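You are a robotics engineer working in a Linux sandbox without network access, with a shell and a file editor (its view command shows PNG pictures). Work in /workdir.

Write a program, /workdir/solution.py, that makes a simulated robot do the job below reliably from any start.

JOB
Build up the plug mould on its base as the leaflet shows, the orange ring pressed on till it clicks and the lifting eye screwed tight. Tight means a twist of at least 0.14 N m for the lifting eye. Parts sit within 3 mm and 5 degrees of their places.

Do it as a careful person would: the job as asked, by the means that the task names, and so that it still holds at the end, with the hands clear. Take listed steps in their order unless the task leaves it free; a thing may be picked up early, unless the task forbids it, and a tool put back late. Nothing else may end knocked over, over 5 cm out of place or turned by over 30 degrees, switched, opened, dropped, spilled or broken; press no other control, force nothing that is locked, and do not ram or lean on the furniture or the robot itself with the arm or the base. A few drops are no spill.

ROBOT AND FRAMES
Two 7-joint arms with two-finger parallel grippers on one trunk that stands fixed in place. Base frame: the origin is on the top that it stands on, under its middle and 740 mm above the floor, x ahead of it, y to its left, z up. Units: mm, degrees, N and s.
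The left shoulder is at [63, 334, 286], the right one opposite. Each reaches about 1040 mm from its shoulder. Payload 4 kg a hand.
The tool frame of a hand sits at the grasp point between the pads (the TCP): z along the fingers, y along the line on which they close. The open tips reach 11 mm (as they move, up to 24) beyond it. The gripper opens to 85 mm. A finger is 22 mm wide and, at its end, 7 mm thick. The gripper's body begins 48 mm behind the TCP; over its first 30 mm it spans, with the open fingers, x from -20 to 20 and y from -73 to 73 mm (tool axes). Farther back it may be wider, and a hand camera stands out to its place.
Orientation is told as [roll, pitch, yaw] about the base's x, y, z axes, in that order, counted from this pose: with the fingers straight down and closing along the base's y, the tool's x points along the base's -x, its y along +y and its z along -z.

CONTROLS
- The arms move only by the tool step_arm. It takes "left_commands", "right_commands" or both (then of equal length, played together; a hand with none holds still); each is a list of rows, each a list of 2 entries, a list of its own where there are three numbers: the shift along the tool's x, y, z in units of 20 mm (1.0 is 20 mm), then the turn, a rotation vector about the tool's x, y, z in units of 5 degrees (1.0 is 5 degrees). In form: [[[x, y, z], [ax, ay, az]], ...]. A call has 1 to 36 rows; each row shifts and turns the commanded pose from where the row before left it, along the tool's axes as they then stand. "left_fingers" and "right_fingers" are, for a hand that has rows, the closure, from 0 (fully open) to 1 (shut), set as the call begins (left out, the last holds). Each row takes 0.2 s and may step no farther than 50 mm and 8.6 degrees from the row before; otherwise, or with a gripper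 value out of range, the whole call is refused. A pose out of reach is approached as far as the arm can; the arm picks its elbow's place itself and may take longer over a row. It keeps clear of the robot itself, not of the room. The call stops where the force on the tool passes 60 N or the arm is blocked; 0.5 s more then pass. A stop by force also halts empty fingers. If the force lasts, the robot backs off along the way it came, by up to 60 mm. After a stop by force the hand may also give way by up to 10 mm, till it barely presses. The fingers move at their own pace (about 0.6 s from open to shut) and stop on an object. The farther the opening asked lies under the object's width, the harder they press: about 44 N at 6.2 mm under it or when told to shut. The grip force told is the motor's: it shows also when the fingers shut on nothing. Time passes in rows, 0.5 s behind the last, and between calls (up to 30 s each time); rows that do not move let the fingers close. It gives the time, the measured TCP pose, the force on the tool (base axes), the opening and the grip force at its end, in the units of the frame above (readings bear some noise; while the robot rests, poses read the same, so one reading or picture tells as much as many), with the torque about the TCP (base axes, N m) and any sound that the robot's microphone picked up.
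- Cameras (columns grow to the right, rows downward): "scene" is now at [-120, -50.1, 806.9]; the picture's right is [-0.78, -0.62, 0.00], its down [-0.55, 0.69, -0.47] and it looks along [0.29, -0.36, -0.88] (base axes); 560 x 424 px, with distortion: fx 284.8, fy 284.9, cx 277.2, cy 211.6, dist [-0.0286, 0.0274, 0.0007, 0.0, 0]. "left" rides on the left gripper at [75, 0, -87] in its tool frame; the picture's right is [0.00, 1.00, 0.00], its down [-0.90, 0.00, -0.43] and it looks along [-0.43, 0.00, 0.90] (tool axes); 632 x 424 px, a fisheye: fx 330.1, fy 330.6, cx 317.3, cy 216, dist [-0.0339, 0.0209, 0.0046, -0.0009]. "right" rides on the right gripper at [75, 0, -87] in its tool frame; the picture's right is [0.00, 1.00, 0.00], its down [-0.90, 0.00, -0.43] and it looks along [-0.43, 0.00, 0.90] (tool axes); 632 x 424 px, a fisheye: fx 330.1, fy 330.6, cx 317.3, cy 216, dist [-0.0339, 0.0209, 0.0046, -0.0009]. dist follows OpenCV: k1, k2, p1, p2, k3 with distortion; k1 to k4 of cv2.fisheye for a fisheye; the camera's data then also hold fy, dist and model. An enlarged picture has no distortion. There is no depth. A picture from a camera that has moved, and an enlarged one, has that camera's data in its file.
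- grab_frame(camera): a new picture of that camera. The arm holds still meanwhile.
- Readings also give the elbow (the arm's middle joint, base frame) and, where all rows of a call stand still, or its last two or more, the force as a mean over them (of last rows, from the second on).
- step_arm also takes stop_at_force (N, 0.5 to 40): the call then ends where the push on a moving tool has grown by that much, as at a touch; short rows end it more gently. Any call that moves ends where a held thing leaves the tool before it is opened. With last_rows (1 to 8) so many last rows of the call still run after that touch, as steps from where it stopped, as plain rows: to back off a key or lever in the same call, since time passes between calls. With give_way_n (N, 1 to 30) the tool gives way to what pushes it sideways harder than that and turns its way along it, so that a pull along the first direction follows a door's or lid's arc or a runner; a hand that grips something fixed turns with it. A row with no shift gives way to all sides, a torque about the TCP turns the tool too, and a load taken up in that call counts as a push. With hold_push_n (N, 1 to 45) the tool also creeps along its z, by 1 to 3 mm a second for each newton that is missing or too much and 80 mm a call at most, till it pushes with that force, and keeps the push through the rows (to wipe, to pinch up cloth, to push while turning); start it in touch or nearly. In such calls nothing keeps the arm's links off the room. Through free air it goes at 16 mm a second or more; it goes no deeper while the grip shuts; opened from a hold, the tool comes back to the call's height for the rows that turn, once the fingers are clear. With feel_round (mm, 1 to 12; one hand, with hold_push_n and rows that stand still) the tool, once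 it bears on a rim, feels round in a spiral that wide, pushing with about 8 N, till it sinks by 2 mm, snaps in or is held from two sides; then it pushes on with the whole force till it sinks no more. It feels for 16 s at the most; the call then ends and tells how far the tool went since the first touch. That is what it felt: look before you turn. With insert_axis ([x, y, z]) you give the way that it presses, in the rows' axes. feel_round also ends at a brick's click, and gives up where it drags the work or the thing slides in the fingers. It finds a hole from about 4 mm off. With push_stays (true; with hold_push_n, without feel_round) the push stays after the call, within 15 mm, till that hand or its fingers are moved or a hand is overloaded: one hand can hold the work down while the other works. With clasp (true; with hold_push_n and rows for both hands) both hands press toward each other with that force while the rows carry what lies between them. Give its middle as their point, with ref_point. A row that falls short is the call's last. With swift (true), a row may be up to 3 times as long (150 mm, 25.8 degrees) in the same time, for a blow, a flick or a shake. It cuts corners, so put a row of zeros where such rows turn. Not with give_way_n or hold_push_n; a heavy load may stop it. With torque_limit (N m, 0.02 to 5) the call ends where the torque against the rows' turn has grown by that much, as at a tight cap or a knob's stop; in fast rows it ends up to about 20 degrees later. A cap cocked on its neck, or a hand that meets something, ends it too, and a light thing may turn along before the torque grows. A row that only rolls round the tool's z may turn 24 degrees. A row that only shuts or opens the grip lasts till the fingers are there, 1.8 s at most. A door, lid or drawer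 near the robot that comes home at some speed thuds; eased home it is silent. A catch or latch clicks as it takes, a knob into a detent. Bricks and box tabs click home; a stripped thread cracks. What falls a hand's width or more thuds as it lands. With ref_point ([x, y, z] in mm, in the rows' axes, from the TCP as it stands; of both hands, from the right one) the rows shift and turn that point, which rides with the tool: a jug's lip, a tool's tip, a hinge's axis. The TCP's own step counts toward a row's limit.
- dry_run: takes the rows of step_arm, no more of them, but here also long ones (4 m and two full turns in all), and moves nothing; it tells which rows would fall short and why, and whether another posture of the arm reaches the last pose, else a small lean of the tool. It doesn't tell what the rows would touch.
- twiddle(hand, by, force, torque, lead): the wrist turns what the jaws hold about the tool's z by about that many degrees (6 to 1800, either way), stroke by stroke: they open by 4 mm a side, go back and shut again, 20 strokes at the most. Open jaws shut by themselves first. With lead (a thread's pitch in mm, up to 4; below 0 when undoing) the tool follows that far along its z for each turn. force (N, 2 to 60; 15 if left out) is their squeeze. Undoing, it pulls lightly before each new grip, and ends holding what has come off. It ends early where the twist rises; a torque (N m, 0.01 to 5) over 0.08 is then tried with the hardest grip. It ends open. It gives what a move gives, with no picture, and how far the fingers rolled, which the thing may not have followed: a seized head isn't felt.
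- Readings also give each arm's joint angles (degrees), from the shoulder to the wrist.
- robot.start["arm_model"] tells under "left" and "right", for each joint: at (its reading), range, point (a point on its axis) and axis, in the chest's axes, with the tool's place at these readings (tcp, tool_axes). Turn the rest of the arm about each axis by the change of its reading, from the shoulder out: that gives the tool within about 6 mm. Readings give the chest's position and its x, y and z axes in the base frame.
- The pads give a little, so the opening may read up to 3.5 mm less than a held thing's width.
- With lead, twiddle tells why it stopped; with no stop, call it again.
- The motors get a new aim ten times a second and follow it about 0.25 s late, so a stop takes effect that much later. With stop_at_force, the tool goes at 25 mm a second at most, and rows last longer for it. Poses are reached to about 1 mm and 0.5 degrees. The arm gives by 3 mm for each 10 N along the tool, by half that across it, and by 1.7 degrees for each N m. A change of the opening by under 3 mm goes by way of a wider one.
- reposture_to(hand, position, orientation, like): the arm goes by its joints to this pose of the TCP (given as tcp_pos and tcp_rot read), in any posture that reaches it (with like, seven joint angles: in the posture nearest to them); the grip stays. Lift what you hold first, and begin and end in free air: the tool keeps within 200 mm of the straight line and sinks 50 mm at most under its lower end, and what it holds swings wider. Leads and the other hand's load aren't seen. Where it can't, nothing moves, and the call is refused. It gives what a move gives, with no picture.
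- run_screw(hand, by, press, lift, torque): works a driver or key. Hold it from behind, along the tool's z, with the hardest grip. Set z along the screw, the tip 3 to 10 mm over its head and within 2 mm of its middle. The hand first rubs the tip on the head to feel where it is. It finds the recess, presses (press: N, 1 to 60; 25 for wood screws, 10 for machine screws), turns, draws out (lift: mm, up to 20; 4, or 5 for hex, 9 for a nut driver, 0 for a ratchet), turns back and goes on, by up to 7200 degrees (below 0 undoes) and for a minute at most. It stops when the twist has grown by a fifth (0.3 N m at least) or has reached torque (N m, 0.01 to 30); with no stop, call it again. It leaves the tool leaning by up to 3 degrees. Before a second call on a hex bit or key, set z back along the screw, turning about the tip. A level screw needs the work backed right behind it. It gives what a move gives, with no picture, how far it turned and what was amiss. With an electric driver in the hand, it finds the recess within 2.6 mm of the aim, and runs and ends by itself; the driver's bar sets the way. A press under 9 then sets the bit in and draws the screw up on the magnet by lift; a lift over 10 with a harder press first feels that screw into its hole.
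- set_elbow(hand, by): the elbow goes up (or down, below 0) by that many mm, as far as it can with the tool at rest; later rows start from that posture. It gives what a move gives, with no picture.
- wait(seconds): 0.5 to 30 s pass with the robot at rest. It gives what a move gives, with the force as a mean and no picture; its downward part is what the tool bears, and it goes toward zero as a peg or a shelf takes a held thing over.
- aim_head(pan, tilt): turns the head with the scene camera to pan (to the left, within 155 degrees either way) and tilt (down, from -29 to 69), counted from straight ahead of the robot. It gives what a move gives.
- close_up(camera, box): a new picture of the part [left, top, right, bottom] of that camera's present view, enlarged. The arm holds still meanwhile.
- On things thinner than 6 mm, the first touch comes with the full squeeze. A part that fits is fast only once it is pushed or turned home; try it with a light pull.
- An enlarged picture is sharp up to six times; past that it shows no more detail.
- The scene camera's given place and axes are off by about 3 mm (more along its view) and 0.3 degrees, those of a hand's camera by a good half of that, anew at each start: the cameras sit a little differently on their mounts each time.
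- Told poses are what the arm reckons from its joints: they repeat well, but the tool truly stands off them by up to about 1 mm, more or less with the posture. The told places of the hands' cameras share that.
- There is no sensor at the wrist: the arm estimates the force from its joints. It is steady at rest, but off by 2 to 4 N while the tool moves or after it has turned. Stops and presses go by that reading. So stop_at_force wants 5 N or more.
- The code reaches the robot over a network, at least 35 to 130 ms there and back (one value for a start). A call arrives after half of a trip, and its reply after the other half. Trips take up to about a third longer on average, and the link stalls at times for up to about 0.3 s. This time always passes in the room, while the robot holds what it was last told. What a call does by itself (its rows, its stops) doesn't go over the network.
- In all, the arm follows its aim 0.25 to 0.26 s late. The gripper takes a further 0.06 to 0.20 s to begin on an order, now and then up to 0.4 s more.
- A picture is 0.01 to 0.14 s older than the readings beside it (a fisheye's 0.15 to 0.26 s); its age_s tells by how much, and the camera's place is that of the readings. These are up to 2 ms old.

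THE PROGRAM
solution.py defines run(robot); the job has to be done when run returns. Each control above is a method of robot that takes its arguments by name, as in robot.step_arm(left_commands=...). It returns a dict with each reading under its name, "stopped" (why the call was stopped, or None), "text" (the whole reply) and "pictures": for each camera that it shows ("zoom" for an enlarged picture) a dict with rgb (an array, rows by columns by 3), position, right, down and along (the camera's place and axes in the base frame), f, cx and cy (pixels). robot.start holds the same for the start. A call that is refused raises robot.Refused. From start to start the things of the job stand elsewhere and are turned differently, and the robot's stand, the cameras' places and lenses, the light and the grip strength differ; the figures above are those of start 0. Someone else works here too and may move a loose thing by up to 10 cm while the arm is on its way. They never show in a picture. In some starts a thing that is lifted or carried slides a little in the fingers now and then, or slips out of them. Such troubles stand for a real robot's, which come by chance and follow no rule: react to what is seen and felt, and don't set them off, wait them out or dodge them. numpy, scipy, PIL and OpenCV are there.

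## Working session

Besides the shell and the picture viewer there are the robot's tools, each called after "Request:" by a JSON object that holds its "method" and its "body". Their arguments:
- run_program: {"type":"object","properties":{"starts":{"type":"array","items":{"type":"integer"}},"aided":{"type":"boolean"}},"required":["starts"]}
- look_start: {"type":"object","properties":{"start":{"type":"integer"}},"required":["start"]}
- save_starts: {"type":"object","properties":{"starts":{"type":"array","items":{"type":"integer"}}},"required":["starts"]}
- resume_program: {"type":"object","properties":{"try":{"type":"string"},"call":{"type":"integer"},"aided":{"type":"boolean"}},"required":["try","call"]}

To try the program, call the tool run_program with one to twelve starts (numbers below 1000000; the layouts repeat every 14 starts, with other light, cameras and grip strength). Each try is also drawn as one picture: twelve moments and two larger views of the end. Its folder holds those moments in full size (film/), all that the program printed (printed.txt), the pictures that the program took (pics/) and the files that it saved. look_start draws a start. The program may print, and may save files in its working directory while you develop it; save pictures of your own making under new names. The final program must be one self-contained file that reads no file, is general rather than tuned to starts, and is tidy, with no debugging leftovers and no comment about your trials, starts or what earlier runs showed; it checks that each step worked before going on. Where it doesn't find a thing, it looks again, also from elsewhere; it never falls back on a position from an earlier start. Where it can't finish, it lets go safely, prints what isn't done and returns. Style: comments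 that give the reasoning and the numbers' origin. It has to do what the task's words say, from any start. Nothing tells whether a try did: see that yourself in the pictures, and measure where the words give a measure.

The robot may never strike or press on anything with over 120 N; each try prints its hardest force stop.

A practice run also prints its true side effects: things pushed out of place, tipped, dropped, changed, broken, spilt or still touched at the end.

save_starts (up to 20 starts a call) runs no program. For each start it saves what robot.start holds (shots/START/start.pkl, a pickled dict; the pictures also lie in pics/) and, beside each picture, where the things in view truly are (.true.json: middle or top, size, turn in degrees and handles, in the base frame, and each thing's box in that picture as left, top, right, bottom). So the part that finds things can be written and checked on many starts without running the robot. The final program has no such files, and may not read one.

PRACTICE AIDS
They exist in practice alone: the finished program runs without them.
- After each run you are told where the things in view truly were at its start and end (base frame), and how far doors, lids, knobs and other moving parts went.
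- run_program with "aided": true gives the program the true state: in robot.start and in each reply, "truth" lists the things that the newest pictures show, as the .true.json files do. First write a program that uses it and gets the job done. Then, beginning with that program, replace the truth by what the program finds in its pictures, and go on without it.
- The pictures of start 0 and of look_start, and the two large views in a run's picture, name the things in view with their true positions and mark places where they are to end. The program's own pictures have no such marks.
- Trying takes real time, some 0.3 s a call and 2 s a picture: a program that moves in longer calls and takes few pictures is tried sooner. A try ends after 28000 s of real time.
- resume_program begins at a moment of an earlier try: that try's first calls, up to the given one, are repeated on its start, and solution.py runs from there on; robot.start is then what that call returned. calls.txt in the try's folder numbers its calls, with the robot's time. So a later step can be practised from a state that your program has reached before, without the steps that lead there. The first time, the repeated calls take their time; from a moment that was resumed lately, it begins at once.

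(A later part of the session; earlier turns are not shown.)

```bash
cd /workdir; cat src/50_kin.py src/55_arm.py src/60_plan.py
```

```text
# ---------------------------------------------------------------- the arms' reach

def about(axis, angles):
    """Rotation matrices about y (axis 1) or z (axis 2) for an array of angles."""
    vectors = np.zeros((np.size(angles), 3))
    vectors[:, axis] = np.ravel(angles)
    return Rotation.from_rotvec(vectors, degrees=True).as_matrix()


def three_angles(R):
    """a, b, c with R = Rz(a) Ry(b) Rz(c)."""
    return np.degrees([np.arctan2(R[:, 1, 2], R[:, 0, 2]), np.arccos(np.clip(R[:, 2, 2], -1, 1)),
                       np.arctan2(R[:, 2, 1], -R[:, 2, 0])])


def other_branch(angles, where):
    return np.where(where, [wrap(angles[0] + 180), -angles[1], wrap(angles[2] + 180)], angles)


class Linkage:
    """An arm as a ball shoulder, a hinge elbow and a ball wrist. That leaves out side
    offsets of some 20 mm, which the margins of the plans cover."""

    def __init__(self, model, chest):
        points = apply(chest, model["point"])
        self.shoulder = np.append(points[0, :2], points[1, 2])
        self.upper, self.fore = norm(points[3] - points[1]), norm(points[5] - points[3])
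        self.hand = norm(apply(chest, model["tcp"]) - points[5])
        self.sign = -np.sign(model["axis"][0][2])  # the arms are mirror images

    def solve(self, tools, swivel):
        """Joint angles, elbows and wrists for tool poses; swivel turns the elbow out of
        the upright plane through shoulder and wrist. Also the shoulder-wrist distance."""
        wrist = tools[:, :3, 3] - self.hand * tools[:, :3, 2]
        span = norm(wrist - self.shoulder)
        out = unit(wrist - self.shoulder)
        up = unit((0, 0, 1) - out * out[:, 2:])
        angle = np.radians(np.broadcast_to(swivel, len(tools)))[:, None]
        bulge = np.cos(angle) * up + np.sin(angle) * np.cross(out, up)
        run = (self.upper ** 2 - self.fore ** 2 + span ** 2) / (2 * span)
        rise = np.sqrt(np.maximum(self.upper ** 2 - run ** 2, 1))
        elbow = self.shoulder + run[:, None] * out + rise[:, None] * bulge
        upper, fore = unit(elbow - self.shoulder), unit(wrist - elbow)
        hinge = unit(np.cross(upper, fore))
        frame = np.stack([np.cross(hinge, upper), hinge, upper], 2)
        bend = np.degrees(np.arccos(np.clip((upper * fore).sum(1), -1, 1)))
        first = three_angles(frame)
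        first = other_branch(first, np.abs(first[2]) > 90)
        last = three_angles((frame @ about(1, bend)).transpose(0, 2, 1)
                            @ tools[:, :3, :3] @ about(2, 180))
        s = self.sign
        joints = np.stack([-s * first[0], first[1], s * first[2], bend,
                           s * last[0], last[1], s * last[2]], 1)
        return joints, elbow, wrist, span

    def forward(self, joints):
        """Tool poses, elbows and wrists for rows of joint angles."""
        q, s = np.atleast_2d(joints).T, self.sign
        upper = about(2, -s * q[0]) @ about(1, q[1]) @ about(2, s * q[2])
        fore = upper @ about(1, q[3])
        tools = np.tile(np.eye(4), (q.shape[1], 1, 1))
        tools[:, :3, :3] = fore @ about(2, s * q[4]) @ about(1, q[5]) @ about(2, s * q[6] - 180)
        elbow = self.shoulder + self.upper * upper[:, :, 2]
        wrist = elbow + self.fore * fore[:, :, 2]
        tools[:, :3, 3] = wrist + self.hand * tools[:, :3, 2]
        return tools, elbow, wrist


def squeeze(margin, wanted):
    """The cost of a margin: 0 from the wanted size on, 1 at nothing, endless below."""
    return np.where(margin < 0, np.inf, np.maximum(1 - margin / wanted, 0) ** 2)

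# ---------------------------------------------------------------- moving an arm

DOWN = np.diag([-1.0, 1.0, -1.0])  # the tool's axes at roll, pitch and yaw 0
STILL = [[0, 0, 0], [0, 0, 0]]
ALOFT = 215  # moves by the joints may sink 50 mm, and nothing on the bench is over 140 high

# Balls that cover the hand and the wrist, in the tool frame: centre and radius.
HAND_BALLS = np.array([(0, -30, -10, 25), (0, 30, -10, 25), (0, -45, -65, 35), (0, 45, -65, 35),
                       (0, 0, -125, 50), (80, 0, -100, 25), (56, -25, -153, 30), (56, 25, -153, 30),
                       (0, 0, -185, 45), (0, 0, -245, 45)], float)


class Trouble(Exception):
    """A step did not work out."""


class Arm:
    """One arm with its camera. Both arms share one dict of the newest readings."""

    def __init__(self, robot, hand, readings):
        self.robot, self.hand, self.readings = robot, hand, readings
        chest = pose(readings["chest position"], np.transpose(readings["chest axes"]))
        self.linkage = Linkage(readings["arm_model"][hand], chest)
        self.ranges = np.array(readings["arm_model"][hand]["range"], float)
        self.lens = readings["pictures"][hand]
        self.mount = np.zeros(6)
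        self.other = None
        self.sounds = ""
        self.rest = self.joints  # where it waits while the other arm works

    def read(self, name):
        return np.array(self.readings[f"{self.hand}_{name}"], float)

    @property
    def tool(self):
        axes = Rotation.from_euler("xyz", self.read("tcp_rot"), degrees=True).as_matrix()
        return pose(self.read("tcp_pos"), axes @ DOWN)

    @property
    def joints(self):
        return self.read("joint angles")

    @property
    def gap(self):
        return float(self.read("finger_gap"))

    def call(self, control, **arguments):
        try:
            reply = getattr(self.robot, control)(**arguments)
        except self.robot.Refused as refusal:
            raise Trouble(f"{control} was refused: {refusal}") from None
        if "t" in reply:
            self.readings.update(reply)
        self.sounds += f" {reply.get('heard', '')}"
        log_call(self, control, arguments, reply)  # DEBUG
        return reply

    # ---- what it can reach

    def posture_cost(self, tools, joints, elbow, wrist, ground, load=()):
        """How tight postures are; endless where they are out of reach or would touch."""
        shoulder, far = self.linkage.shoulder, self.other.linkage.shoulder
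        # The elbow's two stops leave 235 to 735 mm between shoulder and wrist.
        span = norm(wrist - shoulder)
        cost = squeeze(span - 246, 50) + squeeze(733 - span, 29)
        slack = np.minimum(joints - self.ranges[:, 0], self.ranges[:, 1] - joints)
        cost += squeeze(slack[:, [0, 1, 2, 4, 6]] - 12, 25).sum(1) + squeeze(slack[:, 5] - 4, 12)
        cost += squeeze(np.abs(joints[:, 5]) - 12, 20)  # a straight wrist would have to spin

        held = np.vstack([HAND_BALLS, *load])
        hand = (tools[:, :3, :3] @ held[:, :3].T + tools[:, :3, 3:]).transpose(0, 2, 1)
        limb = np.stack([wrist + share * (elbow - wrist) for share in (0, 0.33, 0.67, 1)], 1)
        balls, radii = np.hstack([hand, limb]), np.append(held[:, 3], [48] * 4)
        tool, (its_elbow,), (its_wrist,) = self.other.linkage.forward(self.other.rest)
        trunk = [(np.array([0.0, 0, 0]), np.array([0.0, 0, 70]), 52),
                 (np.array([-55.0, 0, 100]), np.array([-55.0, 0, 900]), 25)]
        posts = [(top - (0, 0, 95), top, 55) for top in (shoulder, far)]
        limbs = [(far, its_elbow, 52), (its_elbow, its_wrist, 48), (its_wrist, tool[0, :3, 3], 80)]
        gaps = [(segment_distance(balls, a, b) - radii - r).min(1) for a, b, r in trunk + posts + limbs]
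        gaps.append((segment_distance(hand, shoulder, elbow[:, None]) - held[:, 3] - 50).min(1))
        cost += squeeze(np.min(gaps, 0) - 18, 35)
        clear = ground.over(ground.limbs, np.hstack([hand[:, 8:10], limb])).min(1)
        return cost + squeeze(clear - 55, 30)

    def strain(self, tools, ground, load=()):
        """Cost and joint angles of tool poses, for each of some places of the elbow."""
        swivels = np.repeat((0, -15, 15, -30, 30), len(tools))
        tools = np.tile(tools, (5, 1, 1))
        joints, elbow, wrist, _ = self.linkage.solve(tools, swivels)
        cost = self.posture_cost(tools, joints, elbow, wrist, ground, load) + np.abs(swivels) / 40
        return cost.reshape(5, -1), joints.reshape(5, -1, 7)

    def aloft(self, tool, most=ALOFT):
        """A pose high over this one; nearer to the shoulder, if the arm is stretched."""
        tool = raised(tool, np.clip(ALOFT - tool[2, 3], 0, most))
        out = apply(tool, (0, 0, -self.linkage.hand)) - self.linkage.shoulder
        spare = np.sqrt(max(720 ** 2 - out[2] ** 2, 1)) - norm(out[:2])
        return shifted(tool, min(spare, 0) * unit(out * (1, 1, 0)))

    # ---- moving

    def rows(self, poses, stride, turning):
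        """Rows of step_arm from where the tool is through the poses."""
        rows, last = [], self.tool
        for goal in poses:
            distance, angle = apart(last, goal)
            count, start = int(max(distance / stride, angle / turning)) + 1, last
            for share in np.arange(1, count + 1) / count:
                here, last = last, between(start, goal, share)
                step = inverse(here) @ last
                rows.append([(step[:3, 3] / 20).tolist(), (turn_of(step) / 5).tolist()])
        return rows

    def play(self, rows, gap=None, **options):
        """Plays rows; tells why they were stopped, if they were."""
        if gap is not None:
            options[f"{self.hand}_fingers"] = float(np.clip(1 - gap / OPEN, 0, 1))
        for first in range(0, len(rows), 36):
            reply = self.call("step_arm", **{f"{self.hand}_commands": rows[first:first + 36]}, **options)
            if "left the tool" in (reply["stopped"] or ""):
                raise Trouble("the part has slipped out of the fingers")
            if reply["stopped"]:
                return reply["stopped"]
        return None

    def move(self, *poses, stride=30, turning=7, gap=None):
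        """Through free air. A last still row lets the arm settle."""
        stopped = self.play(self.rows(poses, stride, turning) + [STILL], gap)
        # Rows add to the commanded pose, which a push may have left off the measured one.
        if not stopped and apart(self.tool, poses[-1])[0] > 5:  # it may just be late
            note("late", self.tool[:3, 3] - poses[-1][:3, 3], self.read("contact_force"))  # DEBUG
            stopped = self.play([STILL] * 3)
            note("late", self.tool[:3, 3] - poses[-1][:3, 3], self.read("contact_force"))  # DEBUG
        if not stopped and 1.5 < apart(self.tool, poses[-1])[0] < 25:
            stopped = self.play(self.rows(poses[-1:], stride, turning) + [STILL])
        distance, angle = apart(self.tool, poses[-1])
        if stopped or distance > 5 or angle > 3:
            raise Trouble(f"the {self.hand} arm did not get there: {stopped or 'out of reach'}")

    def feel(self, *poses, force, stride=4):
        """Slowly, till a touch; tells whether there was one."""
        return self.play(self.rows(poses, stride, 3), stop_at_force=force)

    def grip(self, gap):
        if abs(gap - self.gap) > 1:
            self.play([STILL] * 2, gap)

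    def reaches(self, *poses):
        """Whether the robot itself finds this way within reach."""
        rows = self.rows(poses, 1e4, 60)
        return "short" not in self.call("dry_run", **{f"{self.hand}_commands": rows})["text"]

    def swing(self, tool, joints):
        """By the joints, high over the bench, into the posture that was planned."""
        angles = Rotation.from_matrix(tool[:3, :3] @ DOWN).as_euler("xyz", degrees=True)
        stopped = self.call("reposture_to", hand=self.hand, position=tool[:3, 3].tolist(),
                            orientation=angles.tolist(), like=np.asarray(joints).tolist())["stopped"]
        if stopped:
            raise Trouble(f"the {self.hand} arm was stopped: {stopped}")

    def rise(self):
        if self.tool[2, 3] < ALOFT - 5:
            self.move(self.aloft(self.tool, 40), self.aloft(self.tool), stride=40)

    # ---- looking

    def view(self, picture, tool=None, load=()):
        """The place of the camera comes from the readings: that told with a picture is less exact."""
        tool = self.tool if tool is None else tool
        view = View(picture, tool @ CAMERA, self.mount)
        view.hiders = [(finger_shape(self.gap), tool), (body_shape(self.gap), tool),
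                       *((shape, tool @ hold) for shape, hold in load)]
        return view

    def look(self, points=None):
        """A picture, enlarged round the points if there are any."""
        if points is None:
            return self.view(self.call("grab_frame", camera=self.hand)["pictures"][self.hand])
        whole = self.view(self.lens)
        uv = np.clip(whole.project(points), 0, whole.size)
        # Past six times, an enlarged picture shows no more.
        half = np.clip(np.ptp(uv, axis=0).max() / 2, whole.size[0] / 11, whole.size / 2)
        middle = np.clip((uv.min(0) + uv.max(0)) / 2, half, whole.size - half)
        box = [int(v) for v in (*(middle - half), *(middle + half))]
        return self.view(self.call("close_up", camera=self.hand, box=box)["pictures"]["zoom"])

    def calibrate(self):
        """Finds how the camera sits on its mount, from how it shows the open fingers."""
        marks = jaw_marks()
        picture = self.call("close_up", camera=self.hand, box=[
            int(v) for v in np.tile(self.lens["rgb"].shape[1::-1], 2) * (0.24, 0.45, 0.76, 1)])
        view = View(picture["pictures"]["zoom"], CAMERA)
        # The spreads are those of the same 29 cameras.
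        T, score = seek(view, marks, np.eye(4), (3, 3, 6, 0, 0, 0), (1,) * 6,
                        (1, 1, 2.2, 0.2, 0.2, 0.2), CAMERA)
        if score > 0.6:
            error = inverse(T @ CAMERA) @ CAMERA
            self.mount[:] = *error[:3, 3], *turn_of(error)
        note("calibrate", self.hand, self.mount, score)  # DEBUG
        return score > 0.6

# ---------------------------------------------------------------- planning

TILTS = (0, 8, 16, 23, 30, 37, 44)  # leans of the gripper about its closing line
APPROACH, RELEASE = 12, 8           # how much wider than the part the fingers open
SWEEP = 40                          # the same, to turn back past the eye's 33 mm ring


def grasps(kind):
    """Tool poses in a part's frame, with the width there and a cost. The pads stay flat on
    the part's sides, so the gripper can lean only about its closing line. With a lean
    above 0 the camera is on the upper side, where it is out of the way and sees more."""
    for (yaw, width, feet), sense in itertools.product(kind.grips, (0, 180)[:1 + (kind.period == 360)]):
        for tilt, (rank, foot) in itertools.product(
                sorted({s * t for t in TILTS for s in BOTH}), enumerate(feet)):
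            side, axes = (1 if tilt >= 0 else -1), turn((0, tilt, 0)) @ DOWN
            # The pad's lowest corner is set so that the middle of the contact is on the axis.
            corner = np.array([side * 11 * (1 - abs(tilt) / 55), 0, foot])
            grasp = flat(0, 0, 0, yaw + sense) @ pose(corner - axes @ (-11 * side, 0, tip(width)), axes)
            yield grasp, width, (tilt / 35) ** 2 * (1 if tilt >= 0 else 2.5) + 0.35 * rank + (
                3 * (kind.threaded and yaw > 0))  # on its round rim the eye could roll out of the pads


def spins(period):
    """The turns about a part's axis that leave it as it is."""
    return np.array([flat(0, 0, 0, a) for a in range(0, 360, period or 15)])


def hand_cost(ground, tools, width, gap):
    """How tight it is for the hand with the fingers anywhere between width and gap."""
    fingers, body = ground.room(tools, gap)
    return squeeze(fingers - (tip(width) - tip(gap)) - 0.7, 1) + squeeze(body - 4, 12)


def column_cost(arm, ground, tools):
    """Cost of going straight down to tool poses, with the best place of the elbow."""
    costs = [arm.strain(tools + pose((0, 0, height)) - np.eye(4), ground)[0] for height in (0, 48)]
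    return np.maximum(*costs).min(0)


def hold_costs(arms, options, places, extra, ground, near=None):
    """The cost for each arm, grasp and place of the part, with the fingers opened by extra.
    near is the ground for the hand, where the part itself belongs to it."""
    tools = np.array([places @ grasp for grasp, _, _ in options])
    costs = np.array([[hand_cost(near or ground, row, width, width + extra)
                       for row, (_, width, _) in zip(tools, options)]] * len(arms))
    for arm, cost in zip(arms, costs):
        free = np.isfinite(cost)
        if free.any():
            cost[free] += column_cost(arm, ground, tools[free])
    return costs


# A part is taken at part.T @ spin @ grasp and goes to place, in the frame of host. Without
# a host, the place is on the bench.
Plan = collections.namedtuple("Plan", "cost part arm width grasp spin host place")


def load_balls(shape, hold):
    """Balls over a held part, in the tool frame: the robot does not know of it."""
    corners = shape.corners(np.eye(4))
    low, high = corners.min(0), corners.max(0)
    radius = norm(high[1:] - low[1:]) / 2
    ends = [(x, 0, (low[2] + high[2]) / 2) for x in (0.7 * low[0], 0.7 * high[0])]
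    return [np.append(centre, radius) for centre in apply(hold, ends)]


def carry_path(arm, start, end, shape, hold, ground):
    """Tool poses that carry a part 25 mm over all else, turning it only about the upright
    where it can. It tries both ways round and some bows away from the shoulder."""
    change = end[:3, :3] @ start[:3, :3].T
    swing = np.degrees(np.arctan2(change[1, 0] - change[0, 1], change[0, 0] + change[1, 1]))
    outward = unit(((start[:3, 3] + end[:3, 3]) / 2 - arm.linkage.shoulder) * (1, 1, 0))
    points = np.vstack([envelope(shape, hold), *(p[::3] for p in hand_points(round(arm.gap)))])
    shares, best = np.linspace(0, 1, 25), (np.inf, None)
    for angle, bow in itertools.product((swing, swing - 360 * np.sign(swing)), (0, 50, 100, 160, -50)):
        unturned = pose(end[:3, 3], turn((0, 0, -angle)) @ end[:3, :3])
        path = np.array([between(start, unturned, share) for share in shares])
        path[:, :3, :3] = about(2, angle * shares) @ path[:, :3, :3]
        path[:, :3, 3] += np.outer(bow * np.sin(np.pi * shares), outward)
        lift = np.maximum(25 - ground.above(ground.limbs, path, points), 0)
        path[:, 2, 3] += [lift[max(i - 2, 0):i + 3].max() for i in range(len(path))]
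        cost, joints = arm.strain(path, ground, load_balls(shape, hold))
        cost = np.minimum(cost, 6)  # the robot is asked about the best path in any case
        cost[np.abs(np.diff(joints, axis=1)).max((1, 2)) > 50] = np.inf  # a joint would flip
        cost = (cost.max(1) + cost.mean(1)).min() + abs(bow) / 200 + abs(angle) / 360
        if cost < best[0]:
            best = cost, path
    return best[1]


def vantages(arms, ground, spot, distance, unlike=()):
    """Poses high over the bench from which a hand's camera looks at spot, best first. They
    see it from other sides than the cameras in unlike did."""
    cameras, costs = [], []
    for slant, bearing, roll in itertools.product((0, 10, 20, 30, 40), range(0, 360, 30), range(0, 360, 30)):
        if slant or not bearing:
            axes = turn((0, 0, bearing)) @ turn((0, slant, 0)) @ turn((0, 0, roll)) @ DOWN
            # The fingers fill the picture's lower part, so the spot goes above its middle.
            camera = pose(spot, axes @ turn((-8, 0, 0)))
            least = ((camera @ inverse(CAMERA))[2, 3] - ALOFT) / axes[2, 2]
            cameras.append(shifted(camera, -max(distance, least) * axes[:, 2]))
            costs.append((slant / 25) ** 2)
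    cameras = np.array(cameras)
    tools = cameras @ inverse(CAMERA)
    costs += squeeze(ground.room(tools, OPEN)[1] - 40, 30)
    for arm in arms:  # the shoulders hang over the bench and must not hide the spot
        post = arm.linkage.shoulder - np.array([(0, 0, drop) for drop in (0, 60, 120)])
        costs += squeeze(segment_distance(post[:, None], cameras[:, :3, 3], spot).min(0) - 60, 70)
    for camera in unlike:
        costs += squeeze(norm(cameras[:, :3, 2] - unit(spot - camera[:3, 3])) - 0.3, 0.3)
    found = []
    for arm in arms:
        cost, joints = arm.strain(tools, ground)
        cost = cost + costs + np.abs(joints - arm.joints).max(2) / 300
        for elbow, n in zip(*np.unravel_index(np.argsort(cost, axis=None)[:4], cost.shape)):
            if np.isfinite(cost[elbow, n]):
                found.append((cost[elbow, n], arm, tools[n], joints[elbow, n]))
    return [entry[1:] for entry in sorted(found, key=lambda entry: entry[0])]
```

```bash
cd /workdir; cat src/70_find.py src/75_load.py
```

```text
# ---------------------------------------------------------------- finding things

LEVELS = (0, 17, 32, 50, 68, 90)  # the tops of the bench, the holder and the mould's layers


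class Thing:
    """A loose thing and its pose, which is None while nobody knows where it is."""

    def __init__(self, name):
        self.name, self.kind, self.T = name, KINDS[name], None
        self.shape = self.kind.shape
        self.confirmed = False  # whether a second search found it at the same place


def around(shape, T, margin):
    """Points that frame a thing with a margin."""
    corners = shape.corners(T)
    return corners + margin * unit(corners - corners.mean(0))


def flipped(T):
    return T @ flat(0, 0, 0, 180)


def colour_fit(view, kind, shape, T):
    """1 if the picture has the thing's colour there, down to 0 if it has another."""
    if kind.hue:
        return min(view.hue_share(shape, T, kind.hue) / 0.25, 1)
    return np.clip(2 - max(view.hue_share(shape, T, hue) for hue in HUES) / 0.2, 0, 1)


def patches(view, kind):
    """Upright poses under the patches of a small thing's hue."""
    count, _, stats, middles = cv2.connectedComponentsWithStats(view.hued(kind.hue).astype(np.uint8))
    rays, eye = view.rays(middles), view.camera[:3, 3]
    spots = eye + rays * ((eye[2] - kind.height / 2) / np.maximum(-rays[:, 2], 0.3))[:, None]
    width = np.ptp(kind.shape.corners(np.eye(4))[:, 0])
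    return [flat(*spots[n, :2]) for n in range(1, count)
            if 0.3 < np.sqrt(stats[n, cv2.CC_STAT_AREA]) / view.scale(spots[n]) / width < 1.5]


def sightings(view, kind, shape, hiders):
    """Where a picture may show a thing that stands on the bench, the likeliest first."""
    seeds = scan(view, shape, np.eye(4), kind.period, 6)
    if kind.period == 360:  # the outlines alone are the same both ways round
        seeds += [flipped(T) for T in seeds]
    if kind.hue and not kind.period:
        seeds += patches(view, kind)
    found, length = [], np.ptp(shape.corners(np.eye(4))[:, 0])
    for T in seeds:
        corners = envelope(shape, T)[::7]
        if (view.contains(view.project(corners)) & ~view.hidden(corners)).mean() < 0.6:
            continue
        # Long edges match as well a little farther along, so holes and pins have to decide.
        for T in sweep(view, shape, T, T, (length / 6, 4, 0, 0, 0, 2 * bool(kind.period)), (2,) * 6, hiders, 1):
            T, score = fit(view, shape, T, (10, 10, 1.5, 0.2, 0.2, 10 if kind.period else 0.01),
                           hiders=hiders, widths=(2, 1.2, 0.7))
            found.append((score * colour_fit(view, kind, shape, T), T))
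    return sorted(found, key=lambda f: -f[0])


def sightline(view, kind, T):
    """A frame in a part's middle whose z axis points away from the camera."""
    middle = apply(T, kind.middle)
    along = unit(middle - view.camera[:3, 3])
    right = unit(np.cross(view.camera[:3, 1], along))
    return pose(middle, np.column_stack([right, np.cross(along, right), along]))


def prepared(view, kind, known):
    """A view in which to look for a fallen part. How a spring's coils look depends on how
    it has rolled, so only its silhouette is kept."""
    view = view.without(known)
    if kind.rough > 0.5:
        view = view.silhouette(kind.hue, 9 * view.focal[0] / view.camera[2, 3])
    return view


def support(view, kind, T):
    """How well a picture bears out a fallen part. A few edges can match by chance, so the
    score sinks with the share of them that is hidden."""
    shape = kind.shape.lifted()
    score, seen = agreement(view, shape, T)
    eye = apply(inverse(T), view.camera[:3, 3])
    points, _, weights = shape.outline(eye)
    share = seen / weights[shape.shows(points, eye)].sum()
    return score * min(share / 0.6, 1) * colour_fit(view, kind, shape, T)


def tumbles(view, kind):
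    """Where a picture may show a part that has fallen, any way up, onto the bench or onto
    something else; the likeliest first. One picture tells the distance only by the size."""
    shape, found = kind.shape.lifted(), []
    for fall, level in itertools.product([(0, 0, 0), *kind.falls], LEVELS):
        rest = raised(kind.rested(fall), level)
        for T in scan(view, shape, rest, 360 if abs(rest[2, 2]) < 0.99 else kind.period, 3):
            for T in sweep(view, shape, T, pose(apply(T, kind.middle)), (6, 6, 0, 0, 0, 12),
                           (1.5, 1.5, 1, 1, 1, 4), (), 1):
                T, _ = fit(view, shape, T, (4, 4, kind.size.max() / 20, 12, 12, 12),
                           sightline(view, kind, T), widths=(2, 1.2, 0.7, 0.4))
                found.append((support(view, kind, T), T))
    return sorted(found, key=lambda f: -f[0])


def measure(view, kind, shape, T, hiders=(), reach=4.0):
    """The exact pose of a resting thing near T, and how well the picture bears it out."""
    turning = 4 if kind.period else 0
    T, score = seek(view, shape, T, (reach, reach, 0, 0, 0, turning), (1.3, 1.3, 1, 1, 1, 2),
                    (reach, reach, 1.2, 0.25, 0.25, turning + 0.01), hiders=hiders)
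    return T, score * colour_fit(view, kind, shape, T)


def levelled(T, like):
    """T at the height and the tilt of another pose: things rest on the bench."""
    change = T[:3, :3] @ like[:3, :3].T
    yaw = np.degrees(np.arctan2(change[1, 0], change[0, 0]))
    return pose((*T[:2, 3], like[2, 3]), turn((0, 0, yaw)) @ like[:3, :3])


class Bench:
    """What is known of the bench, and the ways to look at it."""

    def __init__(self, robot):
        readings = dict(robot.start)
        self.arms = [Arm(robot, hand, readings) for hand in ("left", "right")]
        self.arms[0].other, self.arms[1].other = self.arms[::-1]
        self.calibrated = set()
        self.done = 0
        self.mould = Thing("base")  # the base with all that has been built on it
        self.mould.shape = Shape().join(self.mould.shape, np.zeros(3))
        self.holder = Thing("holder")
        self.parts = [Thing(name) for name, _ in LEAFLET]  # those that are still loose
        self.racked = {}  # part: its place in the holder
        for name, place in RACK:
            part = next(p for p in self.parts if p.name == name and p not in self.racked)
            self.racked[part] = pose(place)

    def solids(self, *without):
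        return [(thing.shape, thing.T) for thing in (self.mould, self.holder, *self.parts)
                if thing.T is not None and thing not in without]

    def ground(self, *without):
        room = [] if self.mould.T is None else [(surroundings(), self.mould.T)]
        foot = Shape().post(0, 0, 0, 30, 55)  # of the robot's trunk
        return Ground([(foot, np.eye(4)), *room, *self.solids(*without)])

    # ---- getting about

    def choose_rest(self, arm, bearings):
        """The arm is to wait high up, turned out by the first of the bearings that is free."""
        ground, outward = self.ground(), np.sign(arm.linkage.shoulder[1])
        for bearing in bearings:
            tool = flat(*arm.linkage.shoulder[:2], 0, outward * bearing) @ flat(430, 0, 330, 180)
            joints, elbow, wrist, _ = arm.linkage.solve(tool[None] @ pose(rot=DOWN), 0)
            if ground.over(ground.limbs, np.array([tool[:3, 3], wrist[0], elbow[0]])).min() > 150:
                arm.rest = joints[0]
                return

    def park(self, arm):
        if np.abs(arm.joints - arm.rest).max() > 15:
            arm.rise()
            arm.swing(arm.linkage.forward(arm.rest)[0][0], arm.rest)

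    def travel(self, arm, tool, joints):
        """Brings the empty hand to a pose aloft, with the other arm out of the way."""
        self.park(arm.other)
        arm.rise()
        log_swing(self, arm, joints)  # DEBUG
        arm.swing(tool, joints)
        arm.grip(OPEN)
        if arm.hand not in self.calibrated and arm.calibrate():
            self.calibrated.add(arm.hand)

    def visit(self, spot, distance, arms=None, unlike=()):
        """Aims a hand's camera at a spot and tells which arm that is, if one can."""
        for arm, tool, joints in vantages(arms or self.arms, self.ground(), np.array(spot), distance, unlike)[:4]:
            try:
                self.travel(arm, tool, joints)
                return arm
            except Trouble as trouble:
                print(f"Looking from elsewhere: {trouble}")
        return None

    # ---- looking for things

    def outline_of(self, thing):
        """The holder is known best by the parts that stand in it."""
        if thing is not self.holder:
            return thing.shape
        shape = Shape().join(thing.shape, np.zeros(3))
        for part, place in self.racked.items():
            shape.join(part.shape, place[:3, 3])
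        return shape

    def settle_on(self, thing, T):
        thing.T = T
        if thing is self.holder:
            for part, place in self.racked.items():
                part.T = T @ place

    def spot(self, arm, view, thing):
        """Looks for a thing in a wide picture and checks what it finds in an enlarged one."""
        shape, kind = self.outline_of(thing), thing.kind
        others = self.solids(thing, *(self.racked if thing is self.holder else ()))
        taken = Ground(others)
        seen = [(score, T) for score, T in sightings(view, kind, shape, others)
                if score > 0.25 and taken.over(taken.fingers, T[:3, 3]) > -5]
        for first, T in seen[:3]:
            close = arm.look(around(shape, T, 15))
            fits = [measure(close, kind, shape, guess, others)
                    for guess in ([T, flipped(T)] if kind.period == 360 else [T])]
            if thing is self.holder:  # its outline is nearly the same both ways round
                fits = [(T, score * (1 + sum(close.hue_share(part.shape, T @ place, part.kind.hue)
                                             for part, place in self.racked.items() if part.kind.hue)))
                        for T, score in fits]
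            T, score = max(fits, key=lambda f: f[1])
            note("spot", thing.name, T, first, [f[1] for f in fits])  # DEBUG
            show("spot " + thing.name, close, [(shape, T)])  # DEBUG
            if score > 0.5:
                self.settle_on(thing, levelled(T, np.eye(4)))
                return True
        return False

    def missing(self):
        things = [self.mould, self.holder, *(p for p in self.parts if p not in self.racked)]
        return sorted((t for t in things if t.T is None),
                      key=lambda t: -np.ptp(t.shape.corners(np.eye(4))[:, 0]))

    def search(self, spots, distance, wanted=None, arms=None):
        """Looks at spot after spot till the wanted things, or all, have been found."""
        for spot in spots:
            if not set(self.missing()) & set(wanted or self.missing()):
                break
            arm = self.visit(spot, distance, arms)
            if arm:
                view = arm.look()
                show("search", view, [])  # DEBUG
                for thing in self.missing():
                    self.spot(arm, view, thing)

    def survey(self):
        """Finds the base near where the head is looking, and all else round the base."""
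        head = self.arms[0].readings["pictures"]["scene"]
        eye, along = np.array(head["position"]), np.array(head["along"])
        gaze = eye - along * eye[2] / along[2]
        near, far = sorted(self.arms, key=lambda arm: norm(arm.linkage.shoulder - gaze))
        self.choose_rest(far, [0])
        middle = (gaze + near.tool[:3, 3]) * (0.5, 0.5, 0)
        self.search(middle + [(0, 0, 0), (150, 0, 0), (80, 180, 0), (80, -180, 0), (280, 0, 0)],
                    420, [self.mould], [near])
        if self.mould.T is None:
            raise Trouble("the base was not found")
        self.choose_rest(near, [60, 45, 30, 15, 0])
        self.search(self.overview(), 380)

    def overview(self):
        """Spots from which the bench between the yellow tapes can be seen."""
        return apply(self.mould.T, [(190, 30, 0), (-190, 20, 0), (0, -60, 0), (170, 150, 0), (-170, 150, 0),
                                    (250, -120, 0), (-220, -120, 0), (320, 50, 0), (0, 150, 0)])


# ---------------------------------------------------------------- a part in the fingers

def doubted(change, usual, doubt):
    """The part of a measured change that is put down to an error of the size doubt. Changes
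    are of the usual size as a rule, but one that is far beyond both is believed."""
    spread = usual ** 2 + max(change ** 2 - 4 * (usual ** 2 + doubt ** 2), 0)
    return change * doubt ** 2 / (spread + doubt ** 2)


def hover(tool, width, top):
    """The tool raised so that the fingertips are 22 mm over a height."""
    lowest = apply(tool, hand_points(round(width))[0])[:, 2].min()
    return raised(tool, max(top + 22 - lowest, 0))


class Load:
    """A part that an arm holds. hold is its pose in the tool frame."""

    def __init__(self, arm, part, width, hold):
        self.arm, self.part, self.width, self.hold = arm, part, width, hold

    @property
    def T(self):
        return self.arm.tool @ self.hold

    @property
    def lost(self):
        return self.arm.gap < self.width - 4.5  # the pads give by up to 3.5 mm

    def tool_for(self, T):
        return T @ inverse(self.hold)

    def seen(self, hiders=()):
        """The part's pose as the camera shows it. Between flat pads it can only slide along
        them and swing about the closing line."""
        if self.lost:
            raise Trouble(f"the {self.part.name} has slipped out of the fingers")
        arm, was, hue, shape = self.arm, self.T, self.part.kind.hue, self.part.shape.lifted()
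        pads = arm.tool @ pose((0, 0, tip(self.width) - 6))
        # Right beside the pads, their edges would be taken for the part's.
        hiders = [*hiders, (finger_shape(arm.gap - 2.5), arm.tool)]

        def merit(T):
            """A small slide is likelier, and the hue tells a spring's last coil from the others."""
            slide = norm(shape.corners(T) - shape.corners(was)).max()
            inside = view.covered(shape.corners(T))
            return 1.5 * (inside & hued).sum() / (inside | hued).sum() - 0.02 * min(slide, 6)

        for slide, swing, step in ((4, 9, 1), (14, 24, 1.6)):
            view = arm.look(around(shape, was, 4 + slide))
            hued = view.hued(hue) if hue else False
            T, score = seek(view, shape, was, (slide, 0, slide, 0, swing, 0),
                            (step, 1, step, 1, 1.5 * step, 1),
                            (slide / 2, 0.25, slide / 2, 0.25, swing / 2, 0.25), pads, hiders, 5, merit)
            show("held " + self.part.name, view, [(shape, T)], was)  # DEBUG
            note("held", self.part.name, (inverse(self.arm.tool) @ T - self.hold)[:3, 3], turn_of(inverse(self.arm.tool) @ T @ inverse(self.hold))[1], score, self.arm.gap, true_off(self.part, was))  # DEBUG
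            if score > 0.6:
                break
        if self.part.kind.rough > 0.5: T, score = was, 1  # DEBUG
        return T, score, view.camera[:3, 3]

    def measure(self):
        """Finds how the part sits in the fingers now."""
        T, score, eye = self.seen()
        if score < 0.4:
            raise Trouble(f"the {self.part.name} sits askew in the fingers")
        # One picture tells the distance and the tilt of a small part only by its size, so
        # these count only as far as they stand out from the doubt about that size.
        tool, kind = self.arm.tool, self.part.kind
        middle = (0, 0, kind.height / 2)
        sight = apply(T, middle) - eye
        depth = (apply(T, middle) - apply(self.T, middle)) @ unit(sight)
        tilt = turn_of(inverse(tool) @ T @ inverse(self.hold))[1]
        size = np.ptp(kind.shape.corners(np.eye(4)), axis=0)
        T = moved(T, (0, 0, 0, 0, -doubted(tilt, 1.0, np.degrees(2 * kind.rough / size.max())), 0),
                  pose(apply(T, middle), tool[:3, :3]))
        T = shifted(T, -unit(sight) * doubted(depth, 0.7, norm(sight) * kind.rough / size[:2].max()))
        self.hold = inverse(tool) @ T

    def carry(self, end, ground):
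        """To a tool pose: on a low path with the part upright, or else high and by the joints."""
        arm = self.arm
        path = carry_path(arm, arm.tool, end, self.part.shape, self.hold, ground)
        if path is not None and arm.reaches(*path[::2], end):
            arm.move(raised(arm.tool, max(path[0, 2, 3] - arm.tool[2, 3], 0)), *path[1:], end)
            return
        note("carry by joints", path is None)  # DEBUG
        arm.rise()
        aloft = arm.aloft(end)
        cost, joints = arm.strain(np.array([aloft, end]), ground)
        arm.swing(aloft, joints[cost.sum(1).argmin(), 0])
        arm.move(raised(end, 30), end)

    def outlook(self, host, place, ground):
        """A pose near the part's place from which the camera sees the host past the part."""
        arm, shape = self.arm, self.part.shape
        over = raised(self.tool_for(host.T @ place), self.part.kind.entry + 20)
        points = np.vstack([envelope(shape, self.hold), *hand_points(round(self.width))])
        best = (-np.inf, over)
        for along, across in itertools.product((0, -35, 35), (0, -35, 35, -70, 70)):
            aside = along * unit(over[:3, 0] * (1, 1, 0)) + across * over[:3, 1]
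            way = np.array([shifted(over, share * aside) for share in np.linspace(0, 1, 6)])
            tool = raised(way[-1], max(0, 20 - ground.above(ground.body, way[1:], points).min()))
            _, edges, _, _, weights = arm.view(arm.lens, tool, [(shape, self.hold)]).edges(host.shape, host.T)
            upper = edges[:, 2] > place[2, 3] - 15  # the edges that belong to the part's seat
            merit = (3 * np.log(min(weights[upper].sum(), 260) + 1) - norm(aside) / 70
                     - arm.strain(tool[None], ground, load_balls(shape, self.hold))[0].min())
            if merit > best[0]:
                best = merit, tool
        return best[1]

    def lower(self, goal, beyond=1.5):
        """Lowers the part toward goal till it touches; tells how far it stays above that. A
        push of some 20 N makes parts slide in the fingers, and the reading is off by up to 4."""
        arm, tool, left = self.arm, self.tool_for(goal), np.inf
        for _ in range(6):
            touched = arm.feel(raised(tool, -beyond), force=11, stride=2)
            before, left = left, arm.tool[2, 3] - tool[2, 3]
            note("down", bool(touched), arm.tool[:3, 3] - tool[:3, 3], turn_of(arm.tool @ inverse(tool)), arm.read("contact_force"))  # DEBUG
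            if not touched or left < 1.5 or left > before - 1.5:
                break
            # After a stop the hand has given way to the side, so it goes on from there.
            tool = shifted(tool, (arm.tool[:3, 3] - tool[:3, 3]) * (1, 1, 0))
        return left

    def feel_round(self):
        """Lets the robot search for the guide on whose rim the part has come down."""
        self.arm.play([STILL] * 3, feel_round=4, hold_push_n=9, insert_axis=(-self.arm.tool[2, :3]).tolist())

    def release(self):
        """Opens and rises straight up, past the part."""
        arm, top = self.arm, self.part.shape.corners(self.T)[:, 2].max()
        arm.grip(self.width + RELEASE)
        arm.move(hover(arm.tool, self.width, top), stride=12)
        arm.grip(OPEN)
```

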